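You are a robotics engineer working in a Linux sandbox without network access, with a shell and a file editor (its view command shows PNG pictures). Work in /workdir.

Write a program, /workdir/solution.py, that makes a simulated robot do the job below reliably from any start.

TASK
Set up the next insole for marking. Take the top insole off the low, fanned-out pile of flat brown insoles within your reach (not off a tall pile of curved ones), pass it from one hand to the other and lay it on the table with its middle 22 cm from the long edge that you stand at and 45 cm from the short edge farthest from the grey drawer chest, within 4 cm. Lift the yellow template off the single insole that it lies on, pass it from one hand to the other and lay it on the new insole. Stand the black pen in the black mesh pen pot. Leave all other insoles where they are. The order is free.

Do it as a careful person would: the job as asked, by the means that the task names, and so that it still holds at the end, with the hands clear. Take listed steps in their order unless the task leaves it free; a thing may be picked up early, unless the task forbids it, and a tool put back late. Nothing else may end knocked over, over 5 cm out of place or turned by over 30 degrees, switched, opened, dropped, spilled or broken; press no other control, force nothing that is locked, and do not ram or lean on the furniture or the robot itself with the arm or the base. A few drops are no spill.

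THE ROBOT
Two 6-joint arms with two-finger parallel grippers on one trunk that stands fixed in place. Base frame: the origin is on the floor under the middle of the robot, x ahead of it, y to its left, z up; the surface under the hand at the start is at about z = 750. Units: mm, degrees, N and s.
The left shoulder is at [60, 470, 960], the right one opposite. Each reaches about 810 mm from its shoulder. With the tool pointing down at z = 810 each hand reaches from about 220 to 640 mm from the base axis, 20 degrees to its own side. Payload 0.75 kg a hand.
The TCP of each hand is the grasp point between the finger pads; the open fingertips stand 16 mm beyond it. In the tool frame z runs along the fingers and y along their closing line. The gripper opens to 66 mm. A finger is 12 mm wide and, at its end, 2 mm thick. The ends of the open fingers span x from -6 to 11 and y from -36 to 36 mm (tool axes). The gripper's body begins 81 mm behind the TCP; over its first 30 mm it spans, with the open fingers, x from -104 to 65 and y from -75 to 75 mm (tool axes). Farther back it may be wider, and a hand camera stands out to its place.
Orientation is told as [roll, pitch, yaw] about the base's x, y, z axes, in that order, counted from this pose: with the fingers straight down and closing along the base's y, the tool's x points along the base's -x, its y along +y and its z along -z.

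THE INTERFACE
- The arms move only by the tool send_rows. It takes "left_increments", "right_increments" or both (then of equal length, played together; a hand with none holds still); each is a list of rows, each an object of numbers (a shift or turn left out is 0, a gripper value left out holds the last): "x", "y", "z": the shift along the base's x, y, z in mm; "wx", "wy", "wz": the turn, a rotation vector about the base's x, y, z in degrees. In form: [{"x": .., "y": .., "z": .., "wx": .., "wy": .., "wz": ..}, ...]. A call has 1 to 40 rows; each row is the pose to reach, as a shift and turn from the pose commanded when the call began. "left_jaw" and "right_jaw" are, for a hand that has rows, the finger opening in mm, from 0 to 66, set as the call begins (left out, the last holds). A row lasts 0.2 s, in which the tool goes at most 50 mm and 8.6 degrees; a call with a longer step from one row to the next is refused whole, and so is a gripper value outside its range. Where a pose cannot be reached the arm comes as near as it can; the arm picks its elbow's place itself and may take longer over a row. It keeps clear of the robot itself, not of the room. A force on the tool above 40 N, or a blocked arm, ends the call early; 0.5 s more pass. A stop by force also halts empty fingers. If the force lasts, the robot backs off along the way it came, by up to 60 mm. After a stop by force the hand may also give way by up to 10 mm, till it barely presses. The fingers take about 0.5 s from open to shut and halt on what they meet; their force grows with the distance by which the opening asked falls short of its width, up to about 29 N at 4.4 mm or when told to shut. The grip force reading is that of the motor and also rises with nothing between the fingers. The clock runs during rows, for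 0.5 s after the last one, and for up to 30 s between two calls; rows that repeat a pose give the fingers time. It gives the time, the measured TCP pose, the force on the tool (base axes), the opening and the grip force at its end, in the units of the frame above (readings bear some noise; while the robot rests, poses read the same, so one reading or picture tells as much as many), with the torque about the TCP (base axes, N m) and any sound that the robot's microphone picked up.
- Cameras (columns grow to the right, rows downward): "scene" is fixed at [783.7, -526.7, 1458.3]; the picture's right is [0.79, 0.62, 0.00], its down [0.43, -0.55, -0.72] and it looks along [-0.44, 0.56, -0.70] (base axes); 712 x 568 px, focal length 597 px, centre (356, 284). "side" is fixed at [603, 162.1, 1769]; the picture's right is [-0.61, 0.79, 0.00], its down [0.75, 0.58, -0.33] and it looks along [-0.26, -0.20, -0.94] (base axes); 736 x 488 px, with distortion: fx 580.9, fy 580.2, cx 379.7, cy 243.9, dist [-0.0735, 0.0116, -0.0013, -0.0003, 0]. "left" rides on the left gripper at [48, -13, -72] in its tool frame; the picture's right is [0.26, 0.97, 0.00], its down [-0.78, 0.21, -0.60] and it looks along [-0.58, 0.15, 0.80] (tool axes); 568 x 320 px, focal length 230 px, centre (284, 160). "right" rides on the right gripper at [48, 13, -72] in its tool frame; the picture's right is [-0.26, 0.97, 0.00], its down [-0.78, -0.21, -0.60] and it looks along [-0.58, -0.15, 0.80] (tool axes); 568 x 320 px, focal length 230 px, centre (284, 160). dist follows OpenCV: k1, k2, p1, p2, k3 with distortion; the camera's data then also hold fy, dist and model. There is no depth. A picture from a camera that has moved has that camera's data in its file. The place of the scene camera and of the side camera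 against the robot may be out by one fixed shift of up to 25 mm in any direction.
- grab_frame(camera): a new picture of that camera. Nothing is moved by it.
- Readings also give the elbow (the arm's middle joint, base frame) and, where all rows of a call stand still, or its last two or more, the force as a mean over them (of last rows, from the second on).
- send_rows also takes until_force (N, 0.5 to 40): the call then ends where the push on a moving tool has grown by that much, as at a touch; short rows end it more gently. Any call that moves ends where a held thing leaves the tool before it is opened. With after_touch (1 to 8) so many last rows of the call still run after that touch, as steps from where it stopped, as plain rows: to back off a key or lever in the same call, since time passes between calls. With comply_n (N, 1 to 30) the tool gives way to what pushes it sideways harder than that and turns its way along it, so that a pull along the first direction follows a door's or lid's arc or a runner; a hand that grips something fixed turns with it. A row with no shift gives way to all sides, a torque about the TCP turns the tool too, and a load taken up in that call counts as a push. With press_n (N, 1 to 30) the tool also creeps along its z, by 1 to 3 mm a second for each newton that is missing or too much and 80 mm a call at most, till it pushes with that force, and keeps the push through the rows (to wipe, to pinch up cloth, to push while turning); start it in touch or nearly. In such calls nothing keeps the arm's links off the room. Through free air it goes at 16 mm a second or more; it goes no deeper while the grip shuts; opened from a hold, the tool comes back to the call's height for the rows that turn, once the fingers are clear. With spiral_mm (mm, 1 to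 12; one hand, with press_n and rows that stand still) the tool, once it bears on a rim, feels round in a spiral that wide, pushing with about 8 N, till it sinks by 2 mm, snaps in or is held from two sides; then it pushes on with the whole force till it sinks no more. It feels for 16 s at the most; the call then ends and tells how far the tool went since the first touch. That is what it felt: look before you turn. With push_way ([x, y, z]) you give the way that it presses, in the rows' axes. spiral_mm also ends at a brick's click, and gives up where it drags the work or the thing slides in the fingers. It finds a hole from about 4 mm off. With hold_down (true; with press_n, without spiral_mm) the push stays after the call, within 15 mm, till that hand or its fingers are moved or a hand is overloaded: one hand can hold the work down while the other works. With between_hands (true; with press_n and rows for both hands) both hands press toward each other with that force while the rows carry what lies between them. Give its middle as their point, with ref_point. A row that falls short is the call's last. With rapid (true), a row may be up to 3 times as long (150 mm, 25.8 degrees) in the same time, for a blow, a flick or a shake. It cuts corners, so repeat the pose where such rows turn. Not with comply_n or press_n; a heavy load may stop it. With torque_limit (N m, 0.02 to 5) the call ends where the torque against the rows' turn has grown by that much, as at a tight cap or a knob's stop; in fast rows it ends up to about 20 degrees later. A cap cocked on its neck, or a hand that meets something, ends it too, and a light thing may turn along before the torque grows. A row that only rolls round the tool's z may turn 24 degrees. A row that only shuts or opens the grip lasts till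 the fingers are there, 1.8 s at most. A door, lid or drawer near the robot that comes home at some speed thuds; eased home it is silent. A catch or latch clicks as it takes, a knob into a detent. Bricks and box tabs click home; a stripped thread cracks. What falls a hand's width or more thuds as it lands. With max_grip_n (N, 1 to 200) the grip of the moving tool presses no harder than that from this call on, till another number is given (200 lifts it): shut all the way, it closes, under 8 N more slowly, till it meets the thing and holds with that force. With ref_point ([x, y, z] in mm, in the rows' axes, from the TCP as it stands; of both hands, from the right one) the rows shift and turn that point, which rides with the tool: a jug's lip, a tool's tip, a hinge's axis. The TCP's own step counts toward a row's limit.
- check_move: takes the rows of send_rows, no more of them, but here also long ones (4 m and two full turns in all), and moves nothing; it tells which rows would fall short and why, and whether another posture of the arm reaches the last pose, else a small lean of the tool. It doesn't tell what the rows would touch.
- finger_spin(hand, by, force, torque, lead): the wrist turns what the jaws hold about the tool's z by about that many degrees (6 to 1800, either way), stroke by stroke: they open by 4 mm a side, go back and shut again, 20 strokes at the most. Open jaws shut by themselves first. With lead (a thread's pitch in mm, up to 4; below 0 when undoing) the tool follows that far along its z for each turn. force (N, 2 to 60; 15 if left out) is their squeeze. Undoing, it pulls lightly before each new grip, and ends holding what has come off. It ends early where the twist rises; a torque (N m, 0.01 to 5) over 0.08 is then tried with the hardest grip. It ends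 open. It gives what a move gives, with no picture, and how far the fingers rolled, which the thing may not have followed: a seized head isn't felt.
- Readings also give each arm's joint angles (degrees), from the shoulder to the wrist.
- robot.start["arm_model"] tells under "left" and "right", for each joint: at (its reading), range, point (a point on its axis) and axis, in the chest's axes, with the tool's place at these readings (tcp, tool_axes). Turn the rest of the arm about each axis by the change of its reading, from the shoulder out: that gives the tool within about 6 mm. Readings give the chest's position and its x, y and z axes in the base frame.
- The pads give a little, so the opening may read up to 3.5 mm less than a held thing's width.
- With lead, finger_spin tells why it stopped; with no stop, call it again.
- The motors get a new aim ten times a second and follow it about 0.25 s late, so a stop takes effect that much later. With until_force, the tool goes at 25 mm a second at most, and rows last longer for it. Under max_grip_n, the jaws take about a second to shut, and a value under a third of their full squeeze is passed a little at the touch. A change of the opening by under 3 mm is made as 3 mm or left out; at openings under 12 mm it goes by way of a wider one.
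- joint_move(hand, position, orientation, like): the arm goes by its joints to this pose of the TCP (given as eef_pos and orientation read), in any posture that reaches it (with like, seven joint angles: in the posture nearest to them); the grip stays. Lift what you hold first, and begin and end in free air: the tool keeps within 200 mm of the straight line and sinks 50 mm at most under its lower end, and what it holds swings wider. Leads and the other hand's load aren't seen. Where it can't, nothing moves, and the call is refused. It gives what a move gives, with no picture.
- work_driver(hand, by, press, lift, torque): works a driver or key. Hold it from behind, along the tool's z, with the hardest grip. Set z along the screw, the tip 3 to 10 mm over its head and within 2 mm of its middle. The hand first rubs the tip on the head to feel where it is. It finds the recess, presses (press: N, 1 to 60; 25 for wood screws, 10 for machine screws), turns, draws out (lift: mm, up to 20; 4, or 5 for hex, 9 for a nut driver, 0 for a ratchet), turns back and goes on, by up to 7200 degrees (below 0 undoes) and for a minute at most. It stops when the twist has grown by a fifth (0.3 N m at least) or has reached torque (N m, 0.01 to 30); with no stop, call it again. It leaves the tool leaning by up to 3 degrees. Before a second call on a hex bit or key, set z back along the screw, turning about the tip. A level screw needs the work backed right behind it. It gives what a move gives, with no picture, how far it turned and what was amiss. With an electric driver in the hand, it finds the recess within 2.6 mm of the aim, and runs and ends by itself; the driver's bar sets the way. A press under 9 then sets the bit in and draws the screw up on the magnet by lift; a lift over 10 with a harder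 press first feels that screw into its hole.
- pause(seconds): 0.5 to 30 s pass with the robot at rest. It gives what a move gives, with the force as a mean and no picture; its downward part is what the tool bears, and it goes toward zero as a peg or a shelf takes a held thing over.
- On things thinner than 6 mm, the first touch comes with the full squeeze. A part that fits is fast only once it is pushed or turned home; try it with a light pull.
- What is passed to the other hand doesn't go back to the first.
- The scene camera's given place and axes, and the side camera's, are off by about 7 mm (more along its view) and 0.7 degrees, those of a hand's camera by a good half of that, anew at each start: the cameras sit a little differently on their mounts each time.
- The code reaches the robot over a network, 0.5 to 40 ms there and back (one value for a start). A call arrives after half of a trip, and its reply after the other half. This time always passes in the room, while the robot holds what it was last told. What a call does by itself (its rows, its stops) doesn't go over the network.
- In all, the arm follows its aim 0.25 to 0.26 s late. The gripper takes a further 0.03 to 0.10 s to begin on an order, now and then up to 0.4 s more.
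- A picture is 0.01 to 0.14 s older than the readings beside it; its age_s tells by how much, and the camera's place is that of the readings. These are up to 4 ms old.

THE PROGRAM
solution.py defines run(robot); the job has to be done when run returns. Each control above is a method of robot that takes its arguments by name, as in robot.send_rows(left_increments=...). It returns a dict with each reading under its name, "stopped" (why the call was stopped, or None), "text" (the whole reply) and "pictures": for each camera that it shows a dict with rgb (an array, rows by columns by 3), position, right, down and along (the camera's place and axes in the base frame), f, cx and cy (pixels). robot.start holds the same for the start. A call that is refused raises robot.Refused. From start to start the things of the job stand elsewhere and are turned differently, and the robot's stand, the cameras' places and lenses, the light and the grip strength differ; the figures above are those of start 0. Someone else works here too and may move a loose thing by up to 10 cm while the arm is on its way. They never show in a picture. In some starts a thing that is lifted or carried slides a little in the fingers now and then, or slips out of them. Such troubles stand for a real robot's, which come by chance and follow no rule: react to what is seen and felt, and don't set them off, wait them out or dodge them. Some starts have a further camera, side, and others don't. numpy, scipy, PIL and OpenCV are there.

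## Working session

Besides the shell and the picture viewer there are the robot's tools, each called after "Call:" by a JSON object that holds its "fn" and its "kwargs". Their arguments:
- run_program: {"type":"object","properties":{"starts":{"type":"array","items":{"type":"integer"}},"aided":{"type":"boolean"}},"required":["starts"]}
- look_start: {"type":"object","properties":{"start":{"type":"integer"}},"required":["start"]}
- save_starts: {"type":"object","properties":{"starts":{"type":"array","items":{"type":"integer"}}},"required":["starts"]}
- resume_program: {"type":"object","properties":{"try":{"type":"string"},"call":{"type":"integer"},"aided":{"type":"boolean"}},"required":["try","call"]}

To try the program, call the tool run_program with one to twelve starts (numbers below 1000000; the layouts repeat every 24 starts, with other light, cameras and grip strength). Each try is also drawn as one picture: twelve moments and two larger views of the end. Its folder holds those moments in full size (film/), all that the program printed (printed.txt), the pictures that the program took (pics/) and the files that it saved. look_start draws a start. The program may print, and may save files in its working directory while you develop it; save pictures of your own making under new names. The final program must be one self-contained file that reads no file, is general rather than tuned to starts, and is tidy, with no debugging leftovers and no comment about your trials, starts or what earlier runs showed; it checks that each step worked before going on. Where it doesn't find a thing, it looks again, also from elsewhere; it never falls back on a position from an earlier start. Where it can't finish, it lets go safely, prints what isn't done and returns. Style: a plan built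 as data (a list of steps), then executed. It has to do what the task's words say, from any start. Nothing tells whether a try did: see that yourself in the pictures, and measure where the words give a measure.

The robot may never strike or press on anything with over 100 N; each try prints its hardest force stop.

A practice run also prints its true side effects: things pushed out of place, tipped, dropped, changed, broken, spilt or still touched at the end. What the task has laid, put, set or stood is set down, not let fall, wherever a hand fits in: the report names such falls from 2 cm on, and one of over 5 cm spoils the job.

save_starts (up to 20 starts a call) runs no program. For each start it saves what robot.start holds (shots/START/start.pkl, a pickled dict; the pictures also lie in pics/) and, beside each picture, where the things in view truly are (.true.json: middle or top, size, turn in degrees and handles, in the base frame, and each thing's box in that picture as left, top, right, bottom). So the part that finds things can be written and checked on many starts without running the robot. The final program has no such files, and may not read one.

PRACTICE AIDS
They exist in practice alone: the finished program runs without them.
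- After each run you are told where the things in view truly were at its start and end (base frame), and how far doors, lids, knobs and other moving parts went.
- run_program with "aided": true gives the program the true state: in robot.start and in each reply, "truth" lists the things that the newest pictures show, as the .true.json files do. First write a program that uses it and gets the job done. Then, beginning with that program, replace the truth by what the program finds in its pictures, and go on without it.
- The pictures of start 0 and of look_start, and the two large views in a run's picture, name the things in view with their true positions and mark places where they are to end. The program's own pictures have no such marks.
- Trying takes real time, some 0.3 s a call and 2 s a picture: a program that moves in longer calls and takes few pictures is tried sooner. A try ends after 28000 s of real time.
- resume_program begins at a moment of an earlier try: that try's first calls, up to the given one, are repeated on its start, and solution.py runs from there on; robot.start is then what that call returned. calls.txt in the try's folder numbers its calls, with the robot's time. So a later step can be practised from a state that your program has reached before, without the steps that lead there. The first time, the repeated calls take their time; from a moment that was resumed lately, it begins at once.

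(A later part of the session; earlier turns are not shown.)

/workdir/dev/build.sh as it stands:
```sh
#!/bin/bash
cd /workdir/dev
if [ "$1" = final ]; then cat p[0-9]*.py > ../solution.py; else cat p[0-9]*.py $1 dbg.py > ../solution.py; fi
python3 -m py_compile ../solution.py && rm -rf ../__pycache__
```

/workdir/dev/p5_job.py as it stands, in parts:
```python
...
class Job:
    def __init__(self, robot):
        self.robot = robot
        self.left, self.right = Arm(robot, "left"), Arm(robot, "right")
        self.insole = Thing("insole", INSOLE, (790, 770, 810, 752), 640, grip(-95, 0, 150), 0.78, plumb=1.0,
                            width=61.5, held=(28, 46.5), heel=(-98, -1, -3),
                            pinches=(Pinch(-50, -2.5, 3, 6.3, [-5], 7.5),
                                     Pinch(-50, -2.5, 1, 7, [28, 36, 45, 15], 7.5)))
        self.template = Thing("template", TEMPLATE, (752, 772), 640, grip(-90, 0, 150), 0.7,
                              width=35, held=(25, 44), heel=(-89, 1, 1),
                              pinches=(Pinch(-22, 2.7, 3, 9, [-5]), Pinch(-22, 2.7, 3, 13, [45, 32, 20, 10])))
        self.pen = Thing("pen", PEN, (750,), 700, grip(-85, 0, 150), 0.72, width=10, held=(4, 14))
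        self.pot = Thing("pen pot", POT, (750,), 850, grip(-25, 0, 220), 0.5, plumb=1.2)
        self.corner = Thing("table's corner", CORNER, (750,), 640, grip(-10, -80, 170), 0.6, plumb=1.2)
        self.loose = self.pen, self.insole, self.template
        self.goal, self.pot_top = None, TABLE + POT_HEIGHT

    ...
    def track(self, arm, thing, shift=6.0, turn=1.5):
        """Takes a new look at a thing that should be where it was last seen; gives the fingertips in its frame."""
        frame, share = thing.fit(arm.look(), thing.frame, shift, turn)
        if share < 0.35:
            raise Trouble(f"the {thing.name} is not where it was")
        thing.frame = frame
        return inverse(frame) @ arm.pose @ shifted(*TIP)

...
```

```bash
cd /workdir/dev && cat p1_geometry.py p2_picture.py p3_shape.py p3b_models.py
```

```text
"""Sets up the next insole for marking.

Things are found by fitting their outlines to the pictures: roughly in the fixed cameras, then exactly in the camera
of the hand that is to take them. The left hand picks up the insole and the template and passes each to the right
hand, which lays them on the marking place; the right hand also stands the pen in its pot. The plan is at the end.

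Lengths are in mm and angles in degrees. A pose is a 4 x 4 matrix, in the base frame unless said otherwise.
"""
import contextlib
import copy
import itertools
from collections import Counter, namedtuple
from dataclasses import dataclass

import cv2
import numpy as np
from scipy import ndimage
from scipy.interpolate import CubicSpline
from scipy.spatial.transform import Rotation


# ---------------------------------------------------------------- poses

def pose(shift=(0, 0, 0), turn=(0, 0, 0)):
    """The pose with this position and this rotation vector."""
    result = np.eye(4)
    result[:3, :3] = cv2.Rodrigues(np.radians(np.asarray(turn, float)))[0]
    result[:3, 3] = shift
    return result


def shifted(x=0.0, y=0.0, z=0.0):
    return pose((x, y, z))


def turned(x=0.0, y=0.0, z=0.0):
    return pose(turn=(x, y, z))


def inverse(frame):
    result = np.eye(4)
    result[:3, :3] = frame[:3, :3].T
    result[:3, 3] = -frame[:3, :3].T @ frame[:3, 3]
    return result


def apply(frame, points):
    return np.asarray(points, float) @ frame[:3, :3].T + frame[:3, 3]


def turn_of(frame):
    return np.degrees(Rotation.from_matrix(frame[:3, :3]).as_rotvec())


def difference(start, end):
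    """The shift and the turn, in base axes, that lead from one pose to another."""
    return np.r_[end[:3, 3] - start[:3, 3], turn_of(end @ inverse(start))]


def moved(frame, step):
    """The pose after a shift and a turn about its own origin, both in base axes."""
    result = pose(turn=step[3:]) @ frame
    result[:3, 3] = frame[:3, 3] + step[:3]
    return result


def heading(frame):
    return np.degrees(np.arctan2(frame[1, 0], frame[0, 0]))


def level(position, yaw):
    return pose(position, (0, 0, yaw))


def levelled(frame):
    return level(frame[:3, 3], heading(frame))


def raised(frame, height):
    return shifted(z=height) @ frame


def apart(one, other):
    """The distance between two poses as seen from above."""
    return length(one[:2, 3] - other[:2, 3])


def wrapped(angle):
    return (angle + 180.0) % 360.0 - 180.0


def length(vector):
    return np.linalg.norm(vector, axis=-1)


def unit(vector):
    return vector / (length(vector)[..., None] + 1e-12)


def ramp(value, zero, one):
    return np.clip((value - zero) / (one - zero), 0.0, 1.0)


# ---------------------------------------------------------------- pictures

def camera_pose(data):
    frame = np.eye(4)
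    axes = np.array([data["right"], data["down"], data["along"]], float).T
    frame[:3, :3] = Rotation.from_matrix(axes).as_matrix()
    frame[:3, 3] = data["position"]
    return frame


class Picture:
    """An undistorted picture and the pose of the camera that took it."""

    def __init__(self, data):
        self.focal = np.array([data["f"], data.get("fy", data["f"])], float)
        self.centre = np.array([data["cx"], data["cy"]], float)
        self.pose = camera_pose(data)
        rgb = np.ascontiguousarray(data["rgb"], np.uint8)
        if data.get("dist") is not None:
            matrix = np.array([[self.focal[0], 0, self.centre[0]], [0, self.focal[1], self.centre[1]], [0, 0, 1]])
            rgb = cv2.undistort(rgb, matrix, np.array(data["dist"], float))
        self.rgb = cv2.GaussianBlur(rgb.astype(np.float32), (0, 0), 0.6)
        self.usable = np.ones(rgb.shape[:2], np.uint8)

    @property
    def eye(self):
        return self.pose[:3, 3]

    def project(self, points):
        local = apply(inverse(self.pose), points)
        return local[..., :2] / np.maximum(local[..., 2:], 1.0) * self.focal + self.centre

    def sample(self, pixels, layer=None):
        """The values at these pixels (an array of rows by columns by 2); zero outside the picture."""
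        pixels = np.clip(pixels, -9999, 9999).astype(np.float32)
        return cv2.remap(self.rgb if layer is None else layer, pixels, None, cv2.INTER_LINEAR)

    def shows(self, pixels):
        return self.sample(pixels, np.pad(self.usable[1:-1, 1:-1], 1).astype(np.float32)) > 0.99


def hues(rgb):
    """The logarithms of red over green and of green over blue, which shade leaves alone."""
    logs = np.log(rgb + 4.0)
    return logs[..., 0] - logs[..., 1], logs[..., 1] - logs[..., 2]


def yellow(rgb):
    red, green = hues(rgb)
    plain = ramp(green, 0.42, 0.58) * ramp(red, 0.50, 0.38) * ramp(rgb[..., 0], 70, 105)
    glaring = ramp(rgb[..., 0], 215, 240) * ramp(green - red, 0.12, 0.22) * ramp(green, 0.16, 0.26)
    return np.maximum(plain, glaring)


def brown(rgb):
    red, green = hues(rgb)
    return (ramp(red + green, 0.20, 0.36) * ramp(green, 0.62, 0.50) * ramp(red - green, 0.30, 0.18)
            * ramp(rgb[..., 0], 30, 50) * ramp(np.minimum(green - red, (rgb[..., 0] - 200) / 180), 0.22, 0.12))


def grey(rgb):
    red, green = hues(rgb)
    return ramp(np.abs(red + green - 0.05), 0.34, 0.24)


def black(rgb):
    return ramp(rgb.max(-1), 85, 50)


def tabletop(rgb):
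    """The table and the flat things on it."""
    return np.maximum(ramp(rgb[..., 2], 45, 72), yellow(rgb) * ramp(rgb[..., 0], 140, 170))


def dark(rgb):
    """What is not as light as the bare table near it."""
    light = rgb.mean(-1) * grey(rgb)
    table = cv2.dilate(cv2.medianBlur(light.astype(np.uint8), 9), np.ones((17, 17)))
    return ramp(light / np.maximum(table, 70), 0.82, 0.60)


def find_edges(picture, pixels, normals, reach, colour):
    """Looks along each outward normal for the place where this colour ends.

    Gives the distances in pixels and, from 0 to 1, how clear each edge is."""
    spacing, side = 0.5, 5
    half = int(reach / spacing)
    steps = np.arange(-half - side, half + side + 1) * spacing
    path = pixels[:, None] + normals[:, None] * steps[:, None]
    rgb, shown = picture.sample(path), picture.shows(path)
    match = colour(rgb)
    inner, outer, middle = slice(0, -2 * side), slice(2 * side, None), slice(side, -side)
    change = rgb[:, outer] - rgb[:, inner]
    slope = np.maximum((np.gradient(rgb, axis=1)[:, middle] * unit(change)).sum(-1), 0)
    clarity = match[:, inner] * (1 - match[:, outer]) * shown[:, inner] * shown[:, outer] * ramp(length(change), 8, 35)
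    score = slope / (length(change) + 30) * clarity * np.exp(-0.5 * (steps[middle] / (reach + 1)) ** 2)
    rows, best = np.arange(len(pixels)), np.clip(score.argmax(1), 1, 2 * half - 1)
    before, peak, after = (slope[rows, best + k] for k in (-1, 0, 1))
    fraction = np.clip(0.5 * (before - after) / np.minimum(before - 2 * peak + after, -1e-6), -1, 1)
    return steps[middle][best] + fraction * spacing, clarity[rows, best] * (score[rows, best] > 0.03)


def find_ridges(picture, pixels, across, along, reach):
    """Looks for the middle of a light band; across and along are the pixels that one mm makes at each place.

    Gives the distances in mm and, from 0 to 1, how clear each band is."""
    spacing, side = 0.25, 12
    half = int(reach / spacing)
    steps = np.arange(-half - side, half + side + 1) * spacing
    path = pixels[:, None] + across[:, None] * steps[:, None]
    light = sum(np.log(picture.sample(path + along[:, None] * k).sum(-1) + 12) for k in (-3, -1, 1, 3)) / 4
    light = ndimage.gaussian_filter1d(light, 0.7 / spacing, axis=1)
    height = light[:, side:-side] - (light[:, :-2 * side] + light[:, 2 * side:]) / 2
    rows = np.arange(len(pixels))
    best = (height * np.exp(-0.5 * (steps[side:-side] / (reach + 1)) ** 2)).argmax(1)
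    inside = (best > 0) & (best < 2 * half) & picture.shows(path).all(1)
    return steps[side:-side][best], ramp(height[rows, best], 0.01, 0.08) * inside


def adjusted(picture, frame, guess, spread, points, normals, gaps, weights):
    """One least-squares step that moves a thing's points onto the edges found for them.

    spread tells how far (three shifts, three turns) the pose may be from the guess."""
    seen = picture.project(apply(frame, points))
    slopes = np.array([((picture.project(apply(moved(frame, step), points)) - seen) * normals).sum(1)
                       for step in 0.01 * np.eye(6)]).T / 0.01
    pull = np.asarray(spread, float) ** -2
    system = (slopes.T * weights) @ slopes + np.diag(pull)
    return moved(frame, np.linalg.solve(system, slopes.T @ (gaps * weights) + pull * difference(frame, guess)))


def trust(gaps, reach):
    """Weights that let far edges count little."""
    return 1 / (1 + (gaps / max(0.6, reach / 2.5)) ** 2) ** 2 / max(0.7, reach / 2) ** 2

# ---------------------------------------------------------------- flat things, found by their outline

class Outline:
    """The rim of a thing in its own frame: its length along x, z up from the plane that it rests on.

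    It has one or more parts, all of which must be seen. A part is a list of stretches, and a stretch is
    (rounding of the edge, half height of its wall, points counterclockwise)."""

    def __init__(self, colour, parts, grain, yaws=range(-180, 180, 6), band=None):
        self.colour, self.grain, self.yaws, self.band = colour, grain, yaws, band
        points, tangents, traits = [], [], []
        for part, stretches in enumerate(parts):
            for rounding, wall, corners in stretches:
                run = np.r_[0, np.cumsum(length(np.diff(corners, axis=0)))]
                curve = CubicSpline(run, corners, bc_type="periodic" if corners[0] == corners[-1] else "natural")
                at = np.linspace(2, run[-1] - 2, max(2, int(run[-1] / 4)))
                points.append(curve(at))
                tangents.append(unit(curve(at, 1)))
                traits += [(part, rounding, wall)] * len(at)
        self.points, self.tangents = np.vstack(points), np.vstack(tangents)
        self.part, self.rounding, self.wall = np.array(traits).T
        self.normals = unit(np.cross(self.tangents, (0, 0, 1)))

    def scaled(self, factors):
        """The outline of the same thing, squashed or stretched along its axes."""
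        other = copy.copy(self)
        other.points, other.tangents = self.points * factors, unit(self.tangents * factors)
        other.normals = unit(np.cross(other.tangents, (0, 0, 1)))
        return other

    def stencil(self, part, yaw):
        """A filter for maps of the table that answers where this part of the rim has the colour inside it."""
        half = int(length(self.points[:, :2]).max() / self.grain) + 4
        kernel = np.zeros((2 * half + 1,) * 2, np.float32)
        points, normals = self.points[self.part == part], self.normals[self.part == part]
        for offset, weight in ((-1.1, 1), (1.6, -1)):
            cells = apply(turned(z=yaw), points / self.grain + offset * normals)[:, :2].round().astype(int)
            np.add.at(kernel, tuple(cells.T + half), weight / len(points))
        return kernel

    def search(self, picture, middle, radius, count):
        """The likeliest poses of the thing, lying level within a radius of a point and at its height, with scores."""
        extent = radius + length(self.points[:, :2]).max() + 10
        axes = [np.arange(max(middle[0] - extent, 100), middle[0] + extent, self.grain),
                np.arange(middle[1] - extent, middle[1] + extent, self.grain), [middle[2]]]
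        ground = np.stack(np.meshgrid(*axes, indexing="ij"), -1)[:, :, 0]
        maps = {}
        for part in np.unique(self.part):
            pixels = picture.project(ground + (0, 0, self.points[self.part == part, 2].mean()))
            maps[part] = np.float32((self.colour(picture.sample(pixels)) - 0.5) * picture.shows(pixels))
        near, peaks, found = length(ground - middle) < radius, [], []
        for yaw in self.yaws:
            score = near * np.min([cv2.filter2D(layer, -1, self.stencil(part, yaw), borderType=cv2.BORDER_CONSTANT)
                                   for part, layer in maps.items()], 0)
            tops = (score > 0.12) & (score == cv2.dilate(score, np.ones((9, 9))))
            peaks += sorted(zip(score[tops], map(tuple, ground[tops]), [yaw] * tops.sum()))[-count:]
        for score, place, yaw in sorted(peaks, reverse=True):
            frame = level(place, yaw)
            if len(found) < count and all(length(difference(frame, other)) > 25 for other, _ in found):
                found.append((frame, score))
        return found

    def silhouette(self, picture, frame):
        """The points of the rim that form its edge in the picture, their pixels, and the outward normals there."""
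        eye = apply(inverse(frame), picture.eye)
        outward = unit(np.cross(self.tangents, eye - self.points))
        outward *= np.sign(eye[2] - self.points[:, 2:])
        rim = self.points + (outward - self.normals) * self.rounding[:, None]
        rim[:, 2] += self.wall * np.clip(8 * outward[:, 2], -1, 1)
        pixels = picture.project(apply(frame, rim))
        along = unit(picture.project(apply(frame, rim + self.tangents)) - pixels)
        normals = np.c_[along[:, 1], -along[:, 0]]
        side = ((picture.project(apply(frame, rim + outward)) - pixels) * normals).sum(1)
        return rim, pixels, normals * np.sign(side)[:, None]

    def measure(self, picture, frame, reach):
        """The rim's points, their normals in the picture, the gaps to the edges found, and how clear these are.

        Where the rim lies on something of its own colour, the light band along it stands in for its edge."""
        points, pixels, normals = self.silhouette(picture, frame)
        gaps, clarity = find_edges(picture, pixels, normals, reach, self.colour)
        if self.band is not None and reach <= 3:
            band = self.points - self.normals * self.band[0] + (0, 0, self.band[1])
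            middle, across, along = (picture.project(apply(frame, band + k)) for k in (0, self.normals, self.tangents))
            across, along = across - middle, along - middle
            offsets, light = find_ridges(picture, middle, across, along, reach)
            backed = self.colour(picture.sample(pixels[:, None] + 4 * normals[:, None]))[:, 0] > 0.5
            use = backed & (clarity < 0.3)
            points[use], clarity[use] = band[use], 0.6 * light[use]
            gaps[use] = (offsets * (across * normals).sum(1))[use]
        return points, normals, gaps, clarity

    def refined(self, picture, frame, guess, spread, reaches):
        """The pose that the edges lead to from a first one, and the share of the rim in view that bears it out."""
        for reach in reaches:
            points, normals, gaps, clarity = self.measure(picture, frame, reach)
            frame = adjusted(picture, frame, guess, spread, points, normals, gaps, clarity * trust(gaps, reach))
        points, _, gaps, clarity = self.measure(picture, frame, 2)
        shown = picture.shows(picture.project(apply(frame, points))[None])
        borne_out = ramp(clarity, 0.05, 0.25) * ramp(np.abs(gaps), 1.8, 0.8)
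        return frame, borne_out.sum() / max(shown.sum(), 0.4 * len(points))

    def fit(self, picture, guess, shift=6.0, turn=1.5):
        """The best pose near a guess that may be out by about this shift and turn, and how well it fits."""
        spread = np.r_[np.broadcast_to(shift, 3), np.broadcast_to(turn, 3)]
        fine = (4, 3, 3, 2, 2)
        rough, _ = self.refined(picture, guess, guess, spread, (30, 24, 18, 12, 8, 6))
        ray = unit(rough[:3, 3] - picture.eye)
        starts = [guess] + [shifted(*ray * k) @ rough for k in (0, -4, 4, -8, 8, -14, 14)]
        return max((self.refined(picture, start, guess, spread, fine) for start in starts),
                   key=lambda found: found[1] - 0.04 * length((found[0][:3, 3] - guess[:3, 3]) / spread[:3]))


INSOLE_RIM = [
    (127.0, 3.7), (122.4, 20.1), (109.2, 32.8), (90.5, 42.8), (66.5, 46.3), (41.4, 43.5), (21.6, 35.9), (3.8, 28.8),
    (-13.6, 25.2), (-31.0, 25.2), (-53.5, 27.9), (-76.0, 30.1), (-93.6, 29.5), (-111.0, 23.7), (-121.9, 12.2),
    (-125.2, -0.1), (-123.2, -10.9), (-114.4, -23.3), (-98.4, -31.0), (-78.5, -33.3), (-56.0, -32.9), (-31.0, -33.0),
    (-8.6, -34.7), (11.4, -38.9), (31.4, -43.6), (54.0, -45.8), (77.0, -43.4), (97.6, -36.1), (113.4, -24.6),
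    (122.7, -10.9), (127.0, 3.7)]


def arch(x):
    """The height of the middle of an insole's edge over the plane that it rests on."""
    return 3.0 + 5.0 * np.sin(np.pi * ramp(x, -127, 35)) ** 2


INSOLE = Outline(brown, [[(2.2, 0.67, [(x, y, arch(x)) for x, y in INSOLE_RIM])]], grain=4, band=(3.3, 2.7))
TEMPLATE = Outline(yellow, [[
    (0.8, 0, [(59.7, -37.1, 9.5), (73.5, -37.1, 9.0), (90.0, -32.3, 9.4), (102.5, -25.4, 9.5), (111.8, -14.3, 9.5),
              (114.8, 1.4, 9.4), (110.0, 17.0, 9.1), (100.3, 27.6, 8.9), (91.4, 33.2, 8.2)]),
    (0.8, 0, [(91.1, 33.2, 9.1), (90.5, 43.2, 8.7)]),
    (1.0, 2.8, [(89.9, 44.7, 4.3), (71.0, 49.6, 2.9), (47.7, 50.6, 4.0)]),
    (0.8, 0, [(47.2, 48.9, 8.1), (47.3, 40.2, 8.4)]),
    (0.8, 0, [(46.6, 40.3, 8.3), (29.5, 35.6, 8.2), (10.1, 27.7, 8.8), (-9.4, 21.7, 9.6), (-26.8, 20.0, 10.2),
              (-43.4, 20.5, 10.3)]),
    (0.8, 0, [(-44.0, 20.3, 11.4), (-44.5, 36.5, 11.0)]),
    (1.0, 2.8, [(-45.2, 37.6, 6.8), (-65.0, 37.2, 6.5)]),
    (0.8, 0, [(-65.1, 35.7, 10.3), (-64.9, 21.4, 10.8)]),
    (0.8, 0, [(-65.6, 21.5, 8.5), (-84.7, 21.7, 8.6), (-99.6, 20.2, 7.3), (-110.9, 12.2, 7.0), (-114.0, -1.2, 6.9),
              (-108.2, -13.4, 7.3), (-95.9, -18.8, 7.8), (-79.8, -18.9, 9.0)]),
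    (0.8, 0, [(-79.8, -19.9, 8.8), (-79.2, -34.4, 9.4)]),
    (1.0, 2.4, [(-77.9, -35.6, 4.7), (-51.4, -33.9, 4.4)]),
    (0.8, 0, [(-52.6, -32.0, 10.2), (-52.9, -17.7, 10.0)]),
    (0.8, 0, [(-51.2, -16.9, 10.4), (-28.8, -14.7, 10.4), (-8.6, -15.3, 9.5), (6.7, -18.8, 9.0), (16.4, -23.0, 9.0)]),
    (0.8, 0, [(15.9, -24.2, 7.7), (17.2, -33.6, 8.5)]),
    (1.0, 2.8, [(18.8, -36.8, 3.9), (39.4, -44.9, 3.6), (60.4, -49.6, 3.7)]),
    (0.8, 0, [(59.4, -47.0, 8.7), (58.7, -37.5, 8.5)])]], grain=4)


def pen_side(side):
    """One side of the pen's dark cap, label, grip and cone, with the ends of the first two."""
    flanks = [(4.9, -75, 4.9, -64, 4.9), (4.5, -56, 4.5, -27, 4.5), (5.2, 22, 5.2, 56, 5.2), (2.5, 56, 5.0, 72, 1.0)]
    ends = [(-75, 4.9), (-56, 4.5), (22, 5.2)] if side > 0 else [(-64, 4.9), (-27, 4.5)]
    return ([(rounding, 0, [(x1, side * y1, 5), (x0, side * y0, 5)][::side]) for rounding, x0, y0, x1, y1 in flanks]
            + [(0, 2, [(x, side * y, 5), (x, -side * y, 5)]) for x, y in ends])


def circle(radius, height, count=16):
    angles = 2 * np.pi / count * np.r_[:count, 0]
    return [(radius * np.cos(angle), radius * np.sin(angle), height) for angle in angles]


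PEN = Outline(dark, [pen_side(1), pen_side(-1)], grain=2.5, yaws=range(-180, 180, 4))
POT = Outline(dark, [[(1.8, 1.3, circle(40.5, 95))], [(1.0, 1.0, circle(41, 2))]], grain=2, yaws=[0])
CORNER = Outline(tabletop, [[(0, 0, [(0, -50, 0), (0, -250, 0)])], [(0, 0, [(250, 0, 0), (50, 0, 0)])]],
                 grain=5, yaws=range(-30, 31, 3))
POT_RADIUS, POT_HEIGHT, PEN_LENGTH = 41.0, 98.0, 150.0


def pen_in_pot(picture, pot):
    """How clearly a picture shows both dark ends of a pen that leans in the pot, whichever way it leans."""
    feet = [(x, y, 4) for x in range(-36, 37, 4) for y in range(-36, 37, 4) if np.hypot(x, y) < 37]
    pairs = apply(pot, list(itertools.product(feet, circle(36, POT_HEIGHT, 60))))
    foot, axis = pairs[:, :1], unit(pairs[:, 1:] - pairs[:, :1])
    light = np.log(cv2.GaussianBlur(picture.rgb.mean(-1), (0, 0), 1) + 12)
    rings = picture.project(apply(pot, [circle(40.5, 95), circle(40, 2)]))
    clear = cv2.polylines(picture.usable.copy(), rings.round().astype(np.int32), True, 0, 9)

    def darkness(marks):
        points = foot + axis * marks[:, None]
        aside = unit(np.cross(axis, points - picture.eye))
        left, middle, right = (picture.sample(picture.project(points + k * aside), light) for k in (-9, 0, 9))
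        counts = picture.sample(picture.project(points), clear)
        return (np.clip(np.minimum(left, right) - middle, -0.2, 0.6) * counts).sum(1) / np.maximum(counts.sum(1), 6)

    front, back = np.arange(14, 52, 4), np.r_[104:130:3, 141:149:3]
    return max(np.minimum(darkness(front), darkness(back)).max(),
               np.minimum(darkness(PEN_LENGTH - front), darkness(PEN_LENGTH - back)).max())
```

```bash
cd /workdir/dev && cat p4_arm.py dbg.py sm.py lg.sh
```

```text
# ---------------------------------------------------------------- the arms

DOWN = turned(y=180)
UPPER_ARM, FOREARM, HAND, ELBOW_SET = 305.9, 300.0, 199.7, 11.25
JOINT_LIMITS = np.array([(-175, -104, 2, -170, -105, -170), (175, 70, 178, 170, 124, 170)])
FRICTION = np.array([0.13, 1.2, 0.33, 0.08, 0.11, 0.05])
JOINT_ERRORS = np.array([1.5, 2.0, 3.5, 3.5, 5.0, 3.5])
TIP = np.array([4.5, 0.0, 16.0])


class Linkage:
    """The kinematics of one arm."""

    def __init__(self, name):
        self.side = 1 if name == "left" else -1
        self.shoulder = np.array([60.0, 470.0 * self.side, 960.0])
        self.home = level(self.shoulder, -15 * self.side) @ shifted(270, 0, 40) @ DOWN

    def forward(self, angles):
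        swing, lift, elbow, roll, bend, twist = angles
        return (pose(self.shoulder, (0, 0, -self.side * swing)) @ turned(y=lift + ELBOW_SET) @ shifted(z=UPPER_ARM)
                @ turned(y=elbow - ELBOW_SET) @ pose((0, 0, FOREARM), (0, 0, -self.side * roll)) @ turned(y=bend)
                @ pose((0, 0, HAND), (0, 0, -self.side * twist)))

    def slopes(self, angles, carried=np.eye(4)):
        """The shift and turn that one degree of each joint gives to a frame that the tool carries."""
        start = self.forward(angles) @ carried
        ends = [self.forward(angles + step) @ carried for step in 0.01 * np.eye(6)]
        return np.array([difference(start, end) for end in ends]).T / 0.01

    def wrist(self, frame):
        return apply(frame, (0, 0, -HAND)) - self.shoulder

    def angles(self, frame):
        """The joint angles for a pose of the tool, with the elbow up and the wrist bent forward."""
        wrist = self.wrist(frame)
        span = np.clip(length(wrist), 50, UPPER_ARM + FOREARM - 0.01)
        azimuth, slope = np.degrees(np.arctan2([wrist[1], length(wrist[:2])], [wrist[0], wrist[2]]))
        upper, lower = (np.degrees(np.arccos((a * a + span * span - b * b) / (2 * a * span)))
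                        for a, b in ((UPPER_ARM, FOREARM), (FOREARM, UPPER_ARM)))
        rest = inverse(turned(z=azimuth) @ turned(y=slope + lower)) @ frame
        roll, twist = -self.side * np.degrees(np.arctan2([rest[1, 2], rest[2, 1]], [rest[0, 2], -rest[2, 0]]))
        return np.array([-self.side * azimuth, slope - upper - ELBOW_SET, upper + lower + ELBOW_SET,
                         roll, np.degrees(np.arccos(np.clip(rest[2, 2], -1, 1))), twist])

    def room(self, frame):
        """By how many mm or degrees this pose stays clear of the arm's limits; below 0 it is out of reach."""
        angles = self.angles(frame)
        return min(598 - length(self.wrist(frame)), (angles - JOINT_LIMITS[0]).min(), (JOINT_LIMITS[1] - angles).min())

    def ease(self, frame):
        """The same for the range in which the arm moves well: not stretched, and with its wrist bent."""
        angles = self.angles(frame)
        return min(self.room(frame) - 8, 568 - length(self.wrist(frame)), 2 * (angles[4] - 20))


class Trouble(Exception):
    """A step did not come out as it should."""


def finger_lines(opening):
    """For each finger, the corners of its outline as the hand's camera sees it, in the tool frame."""
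    corners = np.array([(14.15, 12.3, -8.5), (9.5, 0.3, 16.45), (-0.4, 0.0, 15.5), (-9.5, 2.5, -9.5)])
    return [(corners + (0, opening / 2, 0)) * (1, side, 1) for side in (1, -1)]


class Arm(Linkage):
    """One arm with its gripper and its camera."""

    def __init__(self, robot, name):
        super().__init__(name)
        self.robot, self.name = robot, name
        self.read(robot.start)
        self.forget_command()
        # The joints' readings are out by a skew, which mostly turns the tool and hardly shifts it where it works.
        lever = self.slopes(self.angles(self.home @ shifted(-200, 0, 150)))[:3]
        self.skew, self.doubt = np.zeros(6), np.linalg.inv(np.diag(JOINT_ERRORS ** -2) + lever.T @ lever / 4)
        self.told_mount = inverse(self.told) @ camera_pose(robot.start["pictures"][name])
        self.mount, self.mount_share = self.told_mount, 0.0
        self.calibrate(Picture(robot.start["pictures"][name]))

    @property
    def pose(self):
        """Where the tool is: as the motors tell it, corrected by the skew."""
        return self.forward(self.angles(self.told) + self.skew)

    def trim(self, seen, true, spread):
        """Learns the skew from a thing seen whose pose is known to within a spread; gives the corrected sight."""
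        carried, error = inverse(self.pose) @ seen, difference(seen, true)
        slopes = self.slopes(self.angles(self.told) + self.skew, carried)
        self.doubt += np.diag((0.12 * JOINT_ERRORS) ** 2) * (0.2, 0.1, 0.1, 0.3, 0.3, 1)
        weights = np.linalg.inv(slopes @ self.doubt @ slopes.T + np.diag(np.square(spread)))
        if error @ weights @ error < 25:
            gain = self.doubt @ slopes.T @ weights
            self.skew, self.doubt = self.skew + gain @ error, self.doubt - gain @ slopes @ self.doubt
        return self.pose @ carried

    def read(self, reply):
        roll, pitch, yaw = reply[f"{self.name}_orientation"]
        self.told = level(reply[f"{self.name}_eef_pos"], yaw) @ turned(y=pitch) @ turned(x=roll) @ DOWN
        self.opening, self.upthrust = reply[f"{self.name}_opening"], reply[f"{self.name}_force"][2]

    def forget_command(self):
        self.command, self.lead, self.pressing = self.angles(self.told), np.zeros(6), False

    def send(self, steps, jaw=None):
        options = {} if jaw is None else {f"{self.name}_jaw": float(jaw)}
        options[f"{self.name}_increments"] = [dict(zip(("x", "y", "z", "wx", "wy", "wz"), map(float, step)))
                                              for step in steps]
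        reply = self.robot.send_rows(**options)
        self.read(reply)
        if reply["stopped"]:
            self.forget_command()
            raise Trouble(f"the {self.name} arm was stopped: {reply['stopped']}")

    def play(self, commands, jaw=None):
        """Sends the way from the first of these sets of joint angles through the others, and rests at its end."""
        path = [self.forward(commands[0])]
        for command in commands[1:]:
            start, way = path[-1], difference(path[-1], self.forward(command))
            count = int(max(length(way[:3]) / 48, length(way[3:]) / 8)) + 1
            path += [moved(start, way * k / count) for k in range(1, count + 1)]
        path += path[-1:] * 2
        for first in range(0, len(path) - 1, 40):
            self.send([difference(path[first], frame) for frame in path[first + 1:first + 41]], jaw)
        self.command = commands[-1]

    def move(self, target, pace=30.0, jaw=None):
        """Goes straight to a pose, pace mm a row. Each joint is led by as much as its friction holds it back."""
        start, angles = self.pose, self.angles(self.told)
        if self.room(target) < min(self.room(start), 0) - 6:
            raise Trouble(f"the {self.name} hand cannot reach that far")
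        lag = np.clip(self.command - angles, -FRICTION, FRICTION)
        lead = np.clip(self.lead, lag - 0.8, lag + 0.8)
        commands, way = [self.command if self.pressing else angles + lead], difference(start, target)
        count = int(np.ceil(max(length(way[:3]) / pace, length(way[3:]) / min(5.0, pace / 4), 1)))
        for row in range(1, count + 1):
            wanted = self.angles(moved(start, way * row / count)) - self.skew
            turning = np.abs(wanted - angles) > 0.04
            lead = np.where(turning, FRICTION * np.sign(wanted - angles), lead)
            if row == 1:
                commands.append(angles + lead)
            angles = np.where(turning, wanted, angles)
            commands.append(angles + lead)
        self.play(commands, jaw)
        self.lead, self.pressing = lead, False
        if not self.is_at(target, 40):
            raise Trouble(f"the {self.name} hand has not got where it was sent")

    def is_at(self, target, within):
        error = difference(self.pose, target)
        return length(error[:3]) < within and length(error[3:]) < 0.5 + 0.4 * within

    def settle(self, target, within, pace=30.0):
        """Goes to a pose and corrects until the readings agree with it."""
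        for _ in range(3):
            if not self.is_at(target, within):
                self.move(target, pace)

    def touch_down(self, depth, step=4.0):
        """Sinks in steps till the tool is held up or has sunk by depth, and eases off; tells if it was held up."""
        top = self.told[2, 3]
        self.move(raised(self.pose, -min(step, depth)), 5)
        sunk, unloaded = [0, top - self.told[2, 3]], self.upthrust
        while (rest := depth - sunk[-1]) > 0.7:
            stalled = len(sunk) > 2 and sunk[-1] - sunk[-3] < 0.7 * step
            resisted = sunk[-1] - sunk[-2] < 0.6 * step and self.upthrust > unloaded + 5.5
            if stalled or resisted:
                break
            self.pressing = True
            self.play([self.command, self.angles(raised(self.forward(self.command), -min(step, rest + 0.5)))])
            sunk.append(top - self.told[2, 3])
        self.ease_off()
        return rest > 0.7

    def ease_off(self):
        """Takes the weight off what the tool has touched, without lifting the tool."""
        if self.pressing:
            angles = self.angles(self.told)
            self.lead = 0.4 * FRICTION * np.sign(self.angles(raised(self.told, 5)) - angles)
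            self.play([self.command, angles + self.lead])
            self.pressing = False

    def set_jaw(self, opening):
        self.send([np.zeros(6)] * 8, opening)

    def look(self):
        """A picture from the hand's camera, with its true place on the hand and without the fingers."""
        picture = Picture(self.robot.grab_frame(camera=self.name)["pictures"][self.name])
        self.told = picture.pose @ inverse(self.told_mount)
        if self.mount_share < 0.95 and self.opening > 60:
            self.calibrate(picture)
        picture.pose = self.pose @ self.mount
        for back, heel, toe, front in finger_lines(self.opening):
            corners = [heel + 2.9 * (back - heel), heel, toe, toe + 3.4 * (front - toe)]
            hull = cv2.convexHull(picture.project(apply(self.pose, corners)).round().astype(np.int32))
            cv2.fillConvexPoly(picture.usable, hull, 0)
            cv2.polylines(picture.usable, [hull], True, 0, 5)
        return picture

    def calibrate(self, picture):
        """Finds how the camera sits on the hand from where the dark fingers show against a lighter ground."""
        points, tangents = [], []
        for side, corners in zip((-1, 1), finger_lines(self.opening)):
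            for start, end in zip(corners, corners[1:]):
                points += [start + (end - start) * share for share in np.linspace(0.1, 0.9, 10)]
                tangents += [side * unit(end - start)] * 10
        points = np.array(points)
        for x, y in ((0, 0), (6, 6), (6, -6), (-6, 6), (-6, -6)):
            frame = self.told @ shifted(x, y)
            for reach in (20, 14, 8, 4, 3, 2, 2):
                pixels = picture.project(apply(frame, points))
                along = unit(picture.project(apply(frame, points + tangents)) - pixels)
                normals = np.c_[along[:, 1], -along[:, 0]]
                gaps, clarity = find_edges(picture, pixels, normals, reach, black)
                frame = adjusted(picture, frame, self.told, (4, 4, 4, 0.25, 0.25, 0.25), points, normals, gaps,
                                 clarity * trust(gaps, 2 * reach))
            share = np.mean((clarity > 0.3) & (np.abs(gaps) < 1))
            if share > self.mount_share:
                self.mount, self.mount_share = inverse(frame) @ picture.pose, share


# ---- development only
import pickle, time, sys
np.set_printoptions(precision=1, suppress=True, linewidth=220)
_LOG = open("log.txt", "w"); _FITS = []; _PICS = {}; _ST = {"n": 0, "t": 0, "truth": {}, "pic": 0}
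def log(*a):
    print(f"[{_ST['n']} t={_ST['t']:.0f}]", *a, file=_LOG, flush=True)
def p6(T): return np.r_[T[:3, 3], turn_of(T)]
def t6(T): return np.r_[T[:3, 3], turn_of(T @ DOWN)]
class Spy:
    def __init__(s, r):
        s.r, s.start, s.Refused = r, r.start, r.Refused; s.see(r.start)
    def see(s, o):
        _ST["t"] = o.get("t", _ST["t"])
        for t in o.get("truth", []) or []: _ST["truth"][t["name"]] = t
    def __getattr__(s, k):
        def f(**a):
            o = getattr(s.r, k)(**a); _ST["n"] += 1; s.see(o); _ST["last"] = o
            for key in o:
                if "reach" in key or "sound" in key or "slip" in key or (key == "stopped" and o[key]): log("!!", key, o[key])
            if o.get("stopped"): log("TEXT", o["text"][:300].replace("\n", " | "))
            if k == "grab_frame":
                _ST["pic"] += 1
                for c, p in o["pictures"].items(): p["num"] = _ST["n"]; p["cam"] = c; _PICS[_ST["n"]] = p
                if o.get("truth") and _ST.get("watch"):
                    now = " ".join("%s(%d,%d,%d y%d t%d)" % (t["name"].split()[-1][:3], *t["centre"], t.get("yaw", 0), t.get("tilt", 0)) for t in o["truth"] if t["name"] in _ST["watch"] and t["centre"][2] >= _ST.get("zmin", 0))
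                    if now != _ST.get("was"): log("  truth", now)
                    _ST["was"] = now
            return o
        return f
_move = Arm.move; _MOVES = []
def _m(self, target, *a, **k):
    d = length(difference(self.pose, target)[:3])
    try: _move(self, target, *a, **k)
    finally:
        log(self.name[0], f"move {d:.0f} ->", t6(target), "err", difference(target, self.pose), "F", _ST["last"].get(self.name + "_force"), "op", self.opening)
Arm.move = _m
_jaw = Arm.set_jaw
def _j(self, o, *a, **k):
    p = self.pose; r = _jaw(self, o, *a, **k); log(self.name[0], "jaw", o, "->", self.opening, _ST["last"].get(self.name + "_grasp_force"), "moved", difference(p, self.pose)); return r
Arm.set_jaw = _j
_pinit = Picture.__init__
def _pi(self, data): _pinit(self, data); self.num = data.get("num", 0); self.raw = data
Picture.__init__ = _pi
_fit = Outline.fit
def _f(self, picture, guess, *a, **k):
    T, q = _fit(self, picture, guess, *a, **k); name = {brown: "ins", yellow: "tpl", tabletop: "corner"}.get(self.colour) or ("pot" if self.grain == 2 else "pen")
    log("  fit", name, "pic", picture.num, p6(T), "d", difference(guess, T), f"q={q:.2f}")
    _FITS.append((name, picture.num, picture.raw, picture.pose.copy(), picture.usable, guess, T, q, self.points)); return T, q
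Outline.fit = _f
def _wrap(name):
    f = getattr(Job, name)
    def g(self, *a, **k):
        _ST["job"] = self
        if name not in ("track", "regard"): log("==", name, *[getattr(x, "name", "") for x in a])
        r = f(self, *a, **k)
        if name == "track": log("  rel", t6(r))
        if name == "regard": log("  tip %.1f" % r)
        if name == "check_pot": log("  pen placed", self.pen.placed)
        if name == "find" and a[1].frame is not None: log("  found", a[1].name, p6(a[1].frame), "cal %.2f" % a[0].mount_share)
        if name == "find_goal": log("  goal", p6(self.goal))
        return r
    setattr(Job, name, g)
for _n in "find track find_goal take_pen stand_pen check_pot take hand_over lay_insole lay_template let_go check_insole check_template recover put_aside regard".split(): _wrap(_n)
_tr = Arm.trim
def _t2(self, seen, true, spread):
    r = _tr(self, seen, true, spread)
    if min(spread) < 100: log("  trim", difference(seen, true), "left", difference(r, true), "skew", self.skew)
    return r
Arm.trim = _t2
_td = Arm.touch_down
def _t(self, *a, **k):
    z = self.told[2, 3]; _ST["fz"] = []; r = _td(self, *a, **k); log("touch_down", round(z - self.told[2, 3], 1), r, t6(self.pose), "steps", " ".join("%.1f/%.0f" % (z - a, b) for a, b in _ST["fz"])); return r
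_rd = Arm.read
def _r(self, reply): _rd(self, reply); _ST.setdefault("fz", []).append((self.told[2, 3], self.upthrust))
Arm.read = _r
Arm.touch_down = _t
_ti = Trouble.__init__
def _tt(self, *a): _ti(self, *a); log("TROUBLE", *a)
Trouble.__init__ = _tt
_pip = pen_in_pot
def pen_in_pot(picture, pot):
    v = _pip(picture, pot); log("  pen_in_pot pic", picture.num, "%.2f" % v); return v
_ST["watch"] = ("right insole", "pen", "pen pot", "left marking template")
_run = run
def run(robot):
    try: _run(Spy(robot))
    except Trouble as e: print("TROUBLE", e)
    finally: pickle.dump((_FITS, _MOVES, _PICS), open("fits.pkl", "wb")); print("calls", _ST["n"], "pics", _ST["pic"], "t", _ST["t"])
import sys,glob,re,numpy as np
for r in sorted(glob.glob('/workdir/runs/'+sys.argv[1]+'*')):
    L=open(r+'/log.txt').read().split('\n'); out=r.split('/')[-1]+':'; rel=''; ph=''
    for i,l in enumerate(L):
        t=re.sub(r' +',' ',l).replace('[ ','[').replace(' ]',']')
        if '== ' in t and 'find' not in t: ph=t.split('== ')[1]
        if '== put_aside' in t: out+=' ASIDE'
        if ' rel ' in t: rel=t.split('rel ')[1]
        if ' tip ' in t and abs(float(t.split('tip ')[1]))>5: out+=' TIP'+t.split('tip ')[1]
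        if 'pen placed False' in t and 'take_pen' in ''.join(L[:i]): out+=' NOPEN'
        if 'jaw 0 ' in t: out+=f" {ph.replace('hand_over','ho').replace('take','tk').replace('insole','I').replace('template','T').strip()}({' '.join('%.0f'%float(v) for v in rel[1:].split()[:3])}|{t.split('-> ')[1].split()[0]})"
        if 'touch_down' in t and 'let_go' in ph: out+=' td%.0f'%float(t.split('touch_down ')[1].split()[0])
        if 'TROUBLE' in t or ('!!' in t and 'stopped' not in t): out+='\n     '+t[:150]+'\n    '
    print(out)
#!/bin/bash
# lg.sh RUN from to
awk -v a="$2" -v b="$3" '{n=substr($1,2)+0; if(n>=a && n<=b) print}' /workdir/runs/$1/log.txt | sed -E 's/ +/ /g; s/\[ /[/g; s/ \]/]/g; s/ t=[0-9]+\]/]/' | cut -c1-${4:-170}
```

```bash
cd /workdir/runs && grep -B1 "is not where it was$" 02*/log.txt | grep " fit " | sed -E 's/ +/ /g' | awk '{print $1, $4, $NF}' | head -40; echo; cd /workdir/dev && python3 sm.py 029 | cut -c1-250; grep -h "jaw 0 " /workdir/runs/02[0-9]*/log.txt | awk '{print $3, $7}' | sort -k2 -n | tail -12
```

```text
020_start12/log.txt-[156 ins q=0.19
020_start12/log.txt-[162 ins q=0.17
020_start12/log.txt-[168 ins q=0.19
020_start12/log.txt-[174 ins q=0.19
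020_start12/log.txt-[180 ins q=0.14
024_start4/log.txt-[220 ins q=0.22
024_start8/log.txt-[27 pot q=0.15
024_start9/log.txt-[13 pen q=0.00
024_start9/log.txt-[71 ins q=0.09
024_start9/log.txt-[164 tpl q=0.01
025_start4/log.txt-[193 ins q=0.24
025_start4/log.txt-[204 ins q=0.23
029_start101/log.txt-[86 ins q=0.33

029_start101: tk_pen(-52 1 13|8.4) td17 tk I(-49 -2 -1|44.6)
     [86 t=122] TROUBLE the insole is not where it was
     ho I(-98 -3 -3|37.8) td1 tk T(-24 2 6|34.3) ho T(-88 1 -0|39.2) td7
029_start102: tk_pen(-52 3 12|8.4) td12 tk I(-49 -2 -1|43.6) ho I(-98 -1 -2|37.2) td6 tk T(-22 2 7|34.3) ho T(-90 1 1|39.2) td7
029_start103: tk_pen(-51 0 14|8.1) td7 tk I(-52 -2 -0|39.1) ho I(-95 -1 -4|35.2) td4 tk T(-22 2 5|34.5) ho T(-90 -0 2|38.9) td8
029_start104: tk_pen(-52 -0 15|8.1) td16 tk I(-44 -2 -0|40.2) ho I(-96 -2 -4|35.4) td0 tk T(-23 1 7|34.0) ho T(-89 0 -0|38.9) TIP7.9 td6
029_start105: tk_pen(-53 2 13|8.2) td16 tk I(-48 -2 -0|43.2) ho I(-100 -0 -3|36.6) td5 tk T(-20 2 7|34.7) ho T(-88 0 1|38.9) td8
029_start106: tk_pen(-52 2 13|8.3) td15 tk I(-48 -2 -0|41.9) ho I(-98 -1 -5|36.0) td0 tk T(-21 1 7|34.4) ho T(-90 0 1|38.9) td6
029_start107: tk_pen(-52 0 13|8.1) td12 tk I(-47 -2 -1|41.4) ho I(-100 -2 -4|35.9) td6 tk T(-24 3 7|34.4) ho T(-90 0 0|38.9) td8
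029_start108: tk_pen(-52 -1 15|8.3) td11 tk I(-48 -1 -1|45.8) ho I(-98 -2 -1|37.4) td6 tk T(-20 1 7|34.7) ho T(-87 1 1|39.1) td6
029_start109: tk_pen(-51 2 14|8.1) td11 tk I(-46 -2 -1|41.8) ho I(-98 -1 -4|35.9) td4 tk T(-22 2 7|34.2) ho T(-90 -0 -1|38.8)
     [149 t=222] TROUBLE the insole is not where it was laid
     ASIDE td17
     [196 t=285] TROUBLE a finger stands on the insole
     tk I(-50 -1 2|39.4) td12 tk T(-27 5 7|34.6) td13
029_start110: tk_pen(-52 4 11|8.2) td19 tk I(-49 -2 -0|39.4) ho I(-99 -1 -3|35.0) TIP6.2 td5 tk T(-23 1 6|34.1) ho T(-88 4 -1|38.9) td6
029_start111: tk_pen(-54 2 12|8.2) td14 tk I(-48 -3 2|41.3) ho I(-95 0 -3|37.4) td0 tk T(-21 3 8|34.7) ho T(-88 1 1|39.0) td8
029_start112: tk_pen(-51 1 13|8.3) td13 tk I(-48 -2 0|41.1) ho I(-98 -2 -3|36.1) td-0 tk T(-22 2 7|34.3) ho T(-88 1 1|39.0) td8
r 42.9
l 43.2
l 43.2
l 43.5
l 43.5
l 43.6
l 43.6
l 44.3
l 44.3
l 44.4
l 44.6
l 45.8
```

```bash
cd /workdir/runs && grep -H "jaw 0 " */log.txt 2>/dev/null | sed -E 's/ +/ /g' | awk '{ if ($7+0 > 42.5) print $1, $3, $7, $8}' | sort -k3 -n | tail -50; echo; for s in 101 102 103 104 105 106 107 108 109 110 111 112; do echo -n "$s: "; grep "jaw 0 " 029_start$s/log.txt | sed -E 's/ +/ /g' | awk '{printf "%s/%s ", $7, $8}'; echo; done
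```

```text
016_start3/log.txt:[67 l 42.6 26.7
026_start10/log.txt:[77 l 42.8 19.1
020_start14/log.txt:[77 l 42.9 19.6
020_start26/log.txt:[73 l 42.9 19.5
026_start12/log.txt:[126 r 42.9 19.9
028_start22/log.txt:[71 l 42.9 23.0
016_start0/log.txt:[68 l 43.0 23.9
026_start12/log.txt:[75 l 43.2 20.5
029_start105/log.txt:[71 l 43.2 20.2
018_start10/log.txt:[78 l 43.3 19.9
013_start22/log.txt:[18 l 43.5 23.4
017_start9/log.txt:[73 l 43.5 27.6
023_start12/log.txt:[75 l 43.5 20.1
023_start26/log.txt:[74 l 43.5 18.2
024_start5/log.txt:[75 l 43.6 18.1
029_start102/log.txt:[73 l 43.6 18.4
018_start5/log.txt:[76 l 44.2 17.6
020_start12/log.txt:[77 l 44.3 20.9
028_start19/log.txt:[99 l 44.3 21.2
019_start42/log.txt:[72 l 44.4 16.2
028_start14/log.txt:[71 l 44.4 18.0
029_start101/log.txt:[74 l 44.6 17.8
029_start108/log.txt:[74 l 45.8 19.6
017_start5/log.txt:[72 l 51.4 16.5

101: 8.4/22.8 44.6/17.8 37.8/19.2 34.3/22.0 39.2/21.4 
102: 8.4/22.5 43.6/18.4 37.2/21.7 34.3/22.0 39.2/21.8 
103: 8.1/32.8 39.1/29.8 35.2/31.9 34.5/32.7 38.9/33.3 
104: 8.1/33.3 40.2/27.5 35.4/31.7 34.0/33.6 38.9/32.5 
105: 8.2/26.3 43.2/20.2 36.6/24.4 34.7/25.8 38.9/26.0 
106: 8.3/29.5 41.9/24.1 36.0/30.0 34.4/29.7 38.9/29.8 
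107: 8.1/24.7 41.4/20.1 35.9/23.2 34.4/24.6 38.9/24.3 
108: 8.3/22.0 45.8/19.6 37.4/20.2 34.7/22.4 39.1/21.4 
109: 8.1/32.6 41.8/26.7 35.9/30.4 34.2/32.9 38.8/33.0 39.4/29.1 34.6/32.9 
110: 8.2/33.2 39.4/28.5 35.0/30.9 34.1/33.4 38.9/32.9 
111: 8.2/25.8 41.3/23.4 37.4/24.0 34.7/25.4 39.0/25.8 
112: 8.3/28.8 41.1/27.2 36.1/27.5 34.3/29.0 39.0/29.3 
```

```bash
cd /workdir/dev && sed -i 's/held=(28, 46.5)/held=(28, 48)/; s/if share < 0.35:/if share < 0.3:/' p5_job.py && grep -n "held=(28\|share < 0.3:" p5_job.py && ./build.sh "" && tail -3 ../solution.py
```

```text
87:                            width=61.5, held=(28, 48), heel=(-98, -1, -3),
210:        if share < 0.3:
    try: _run(Spy(robot))
    except Trouble as e: print("TROUBLE", e)
    finally: pickle.dump((_FITS, _MOVES, _PICS), open("fits.pkl", "wb")); print("calls", _ST["n"], "pics", _ST["pic"], "t", _ST["t"])
```

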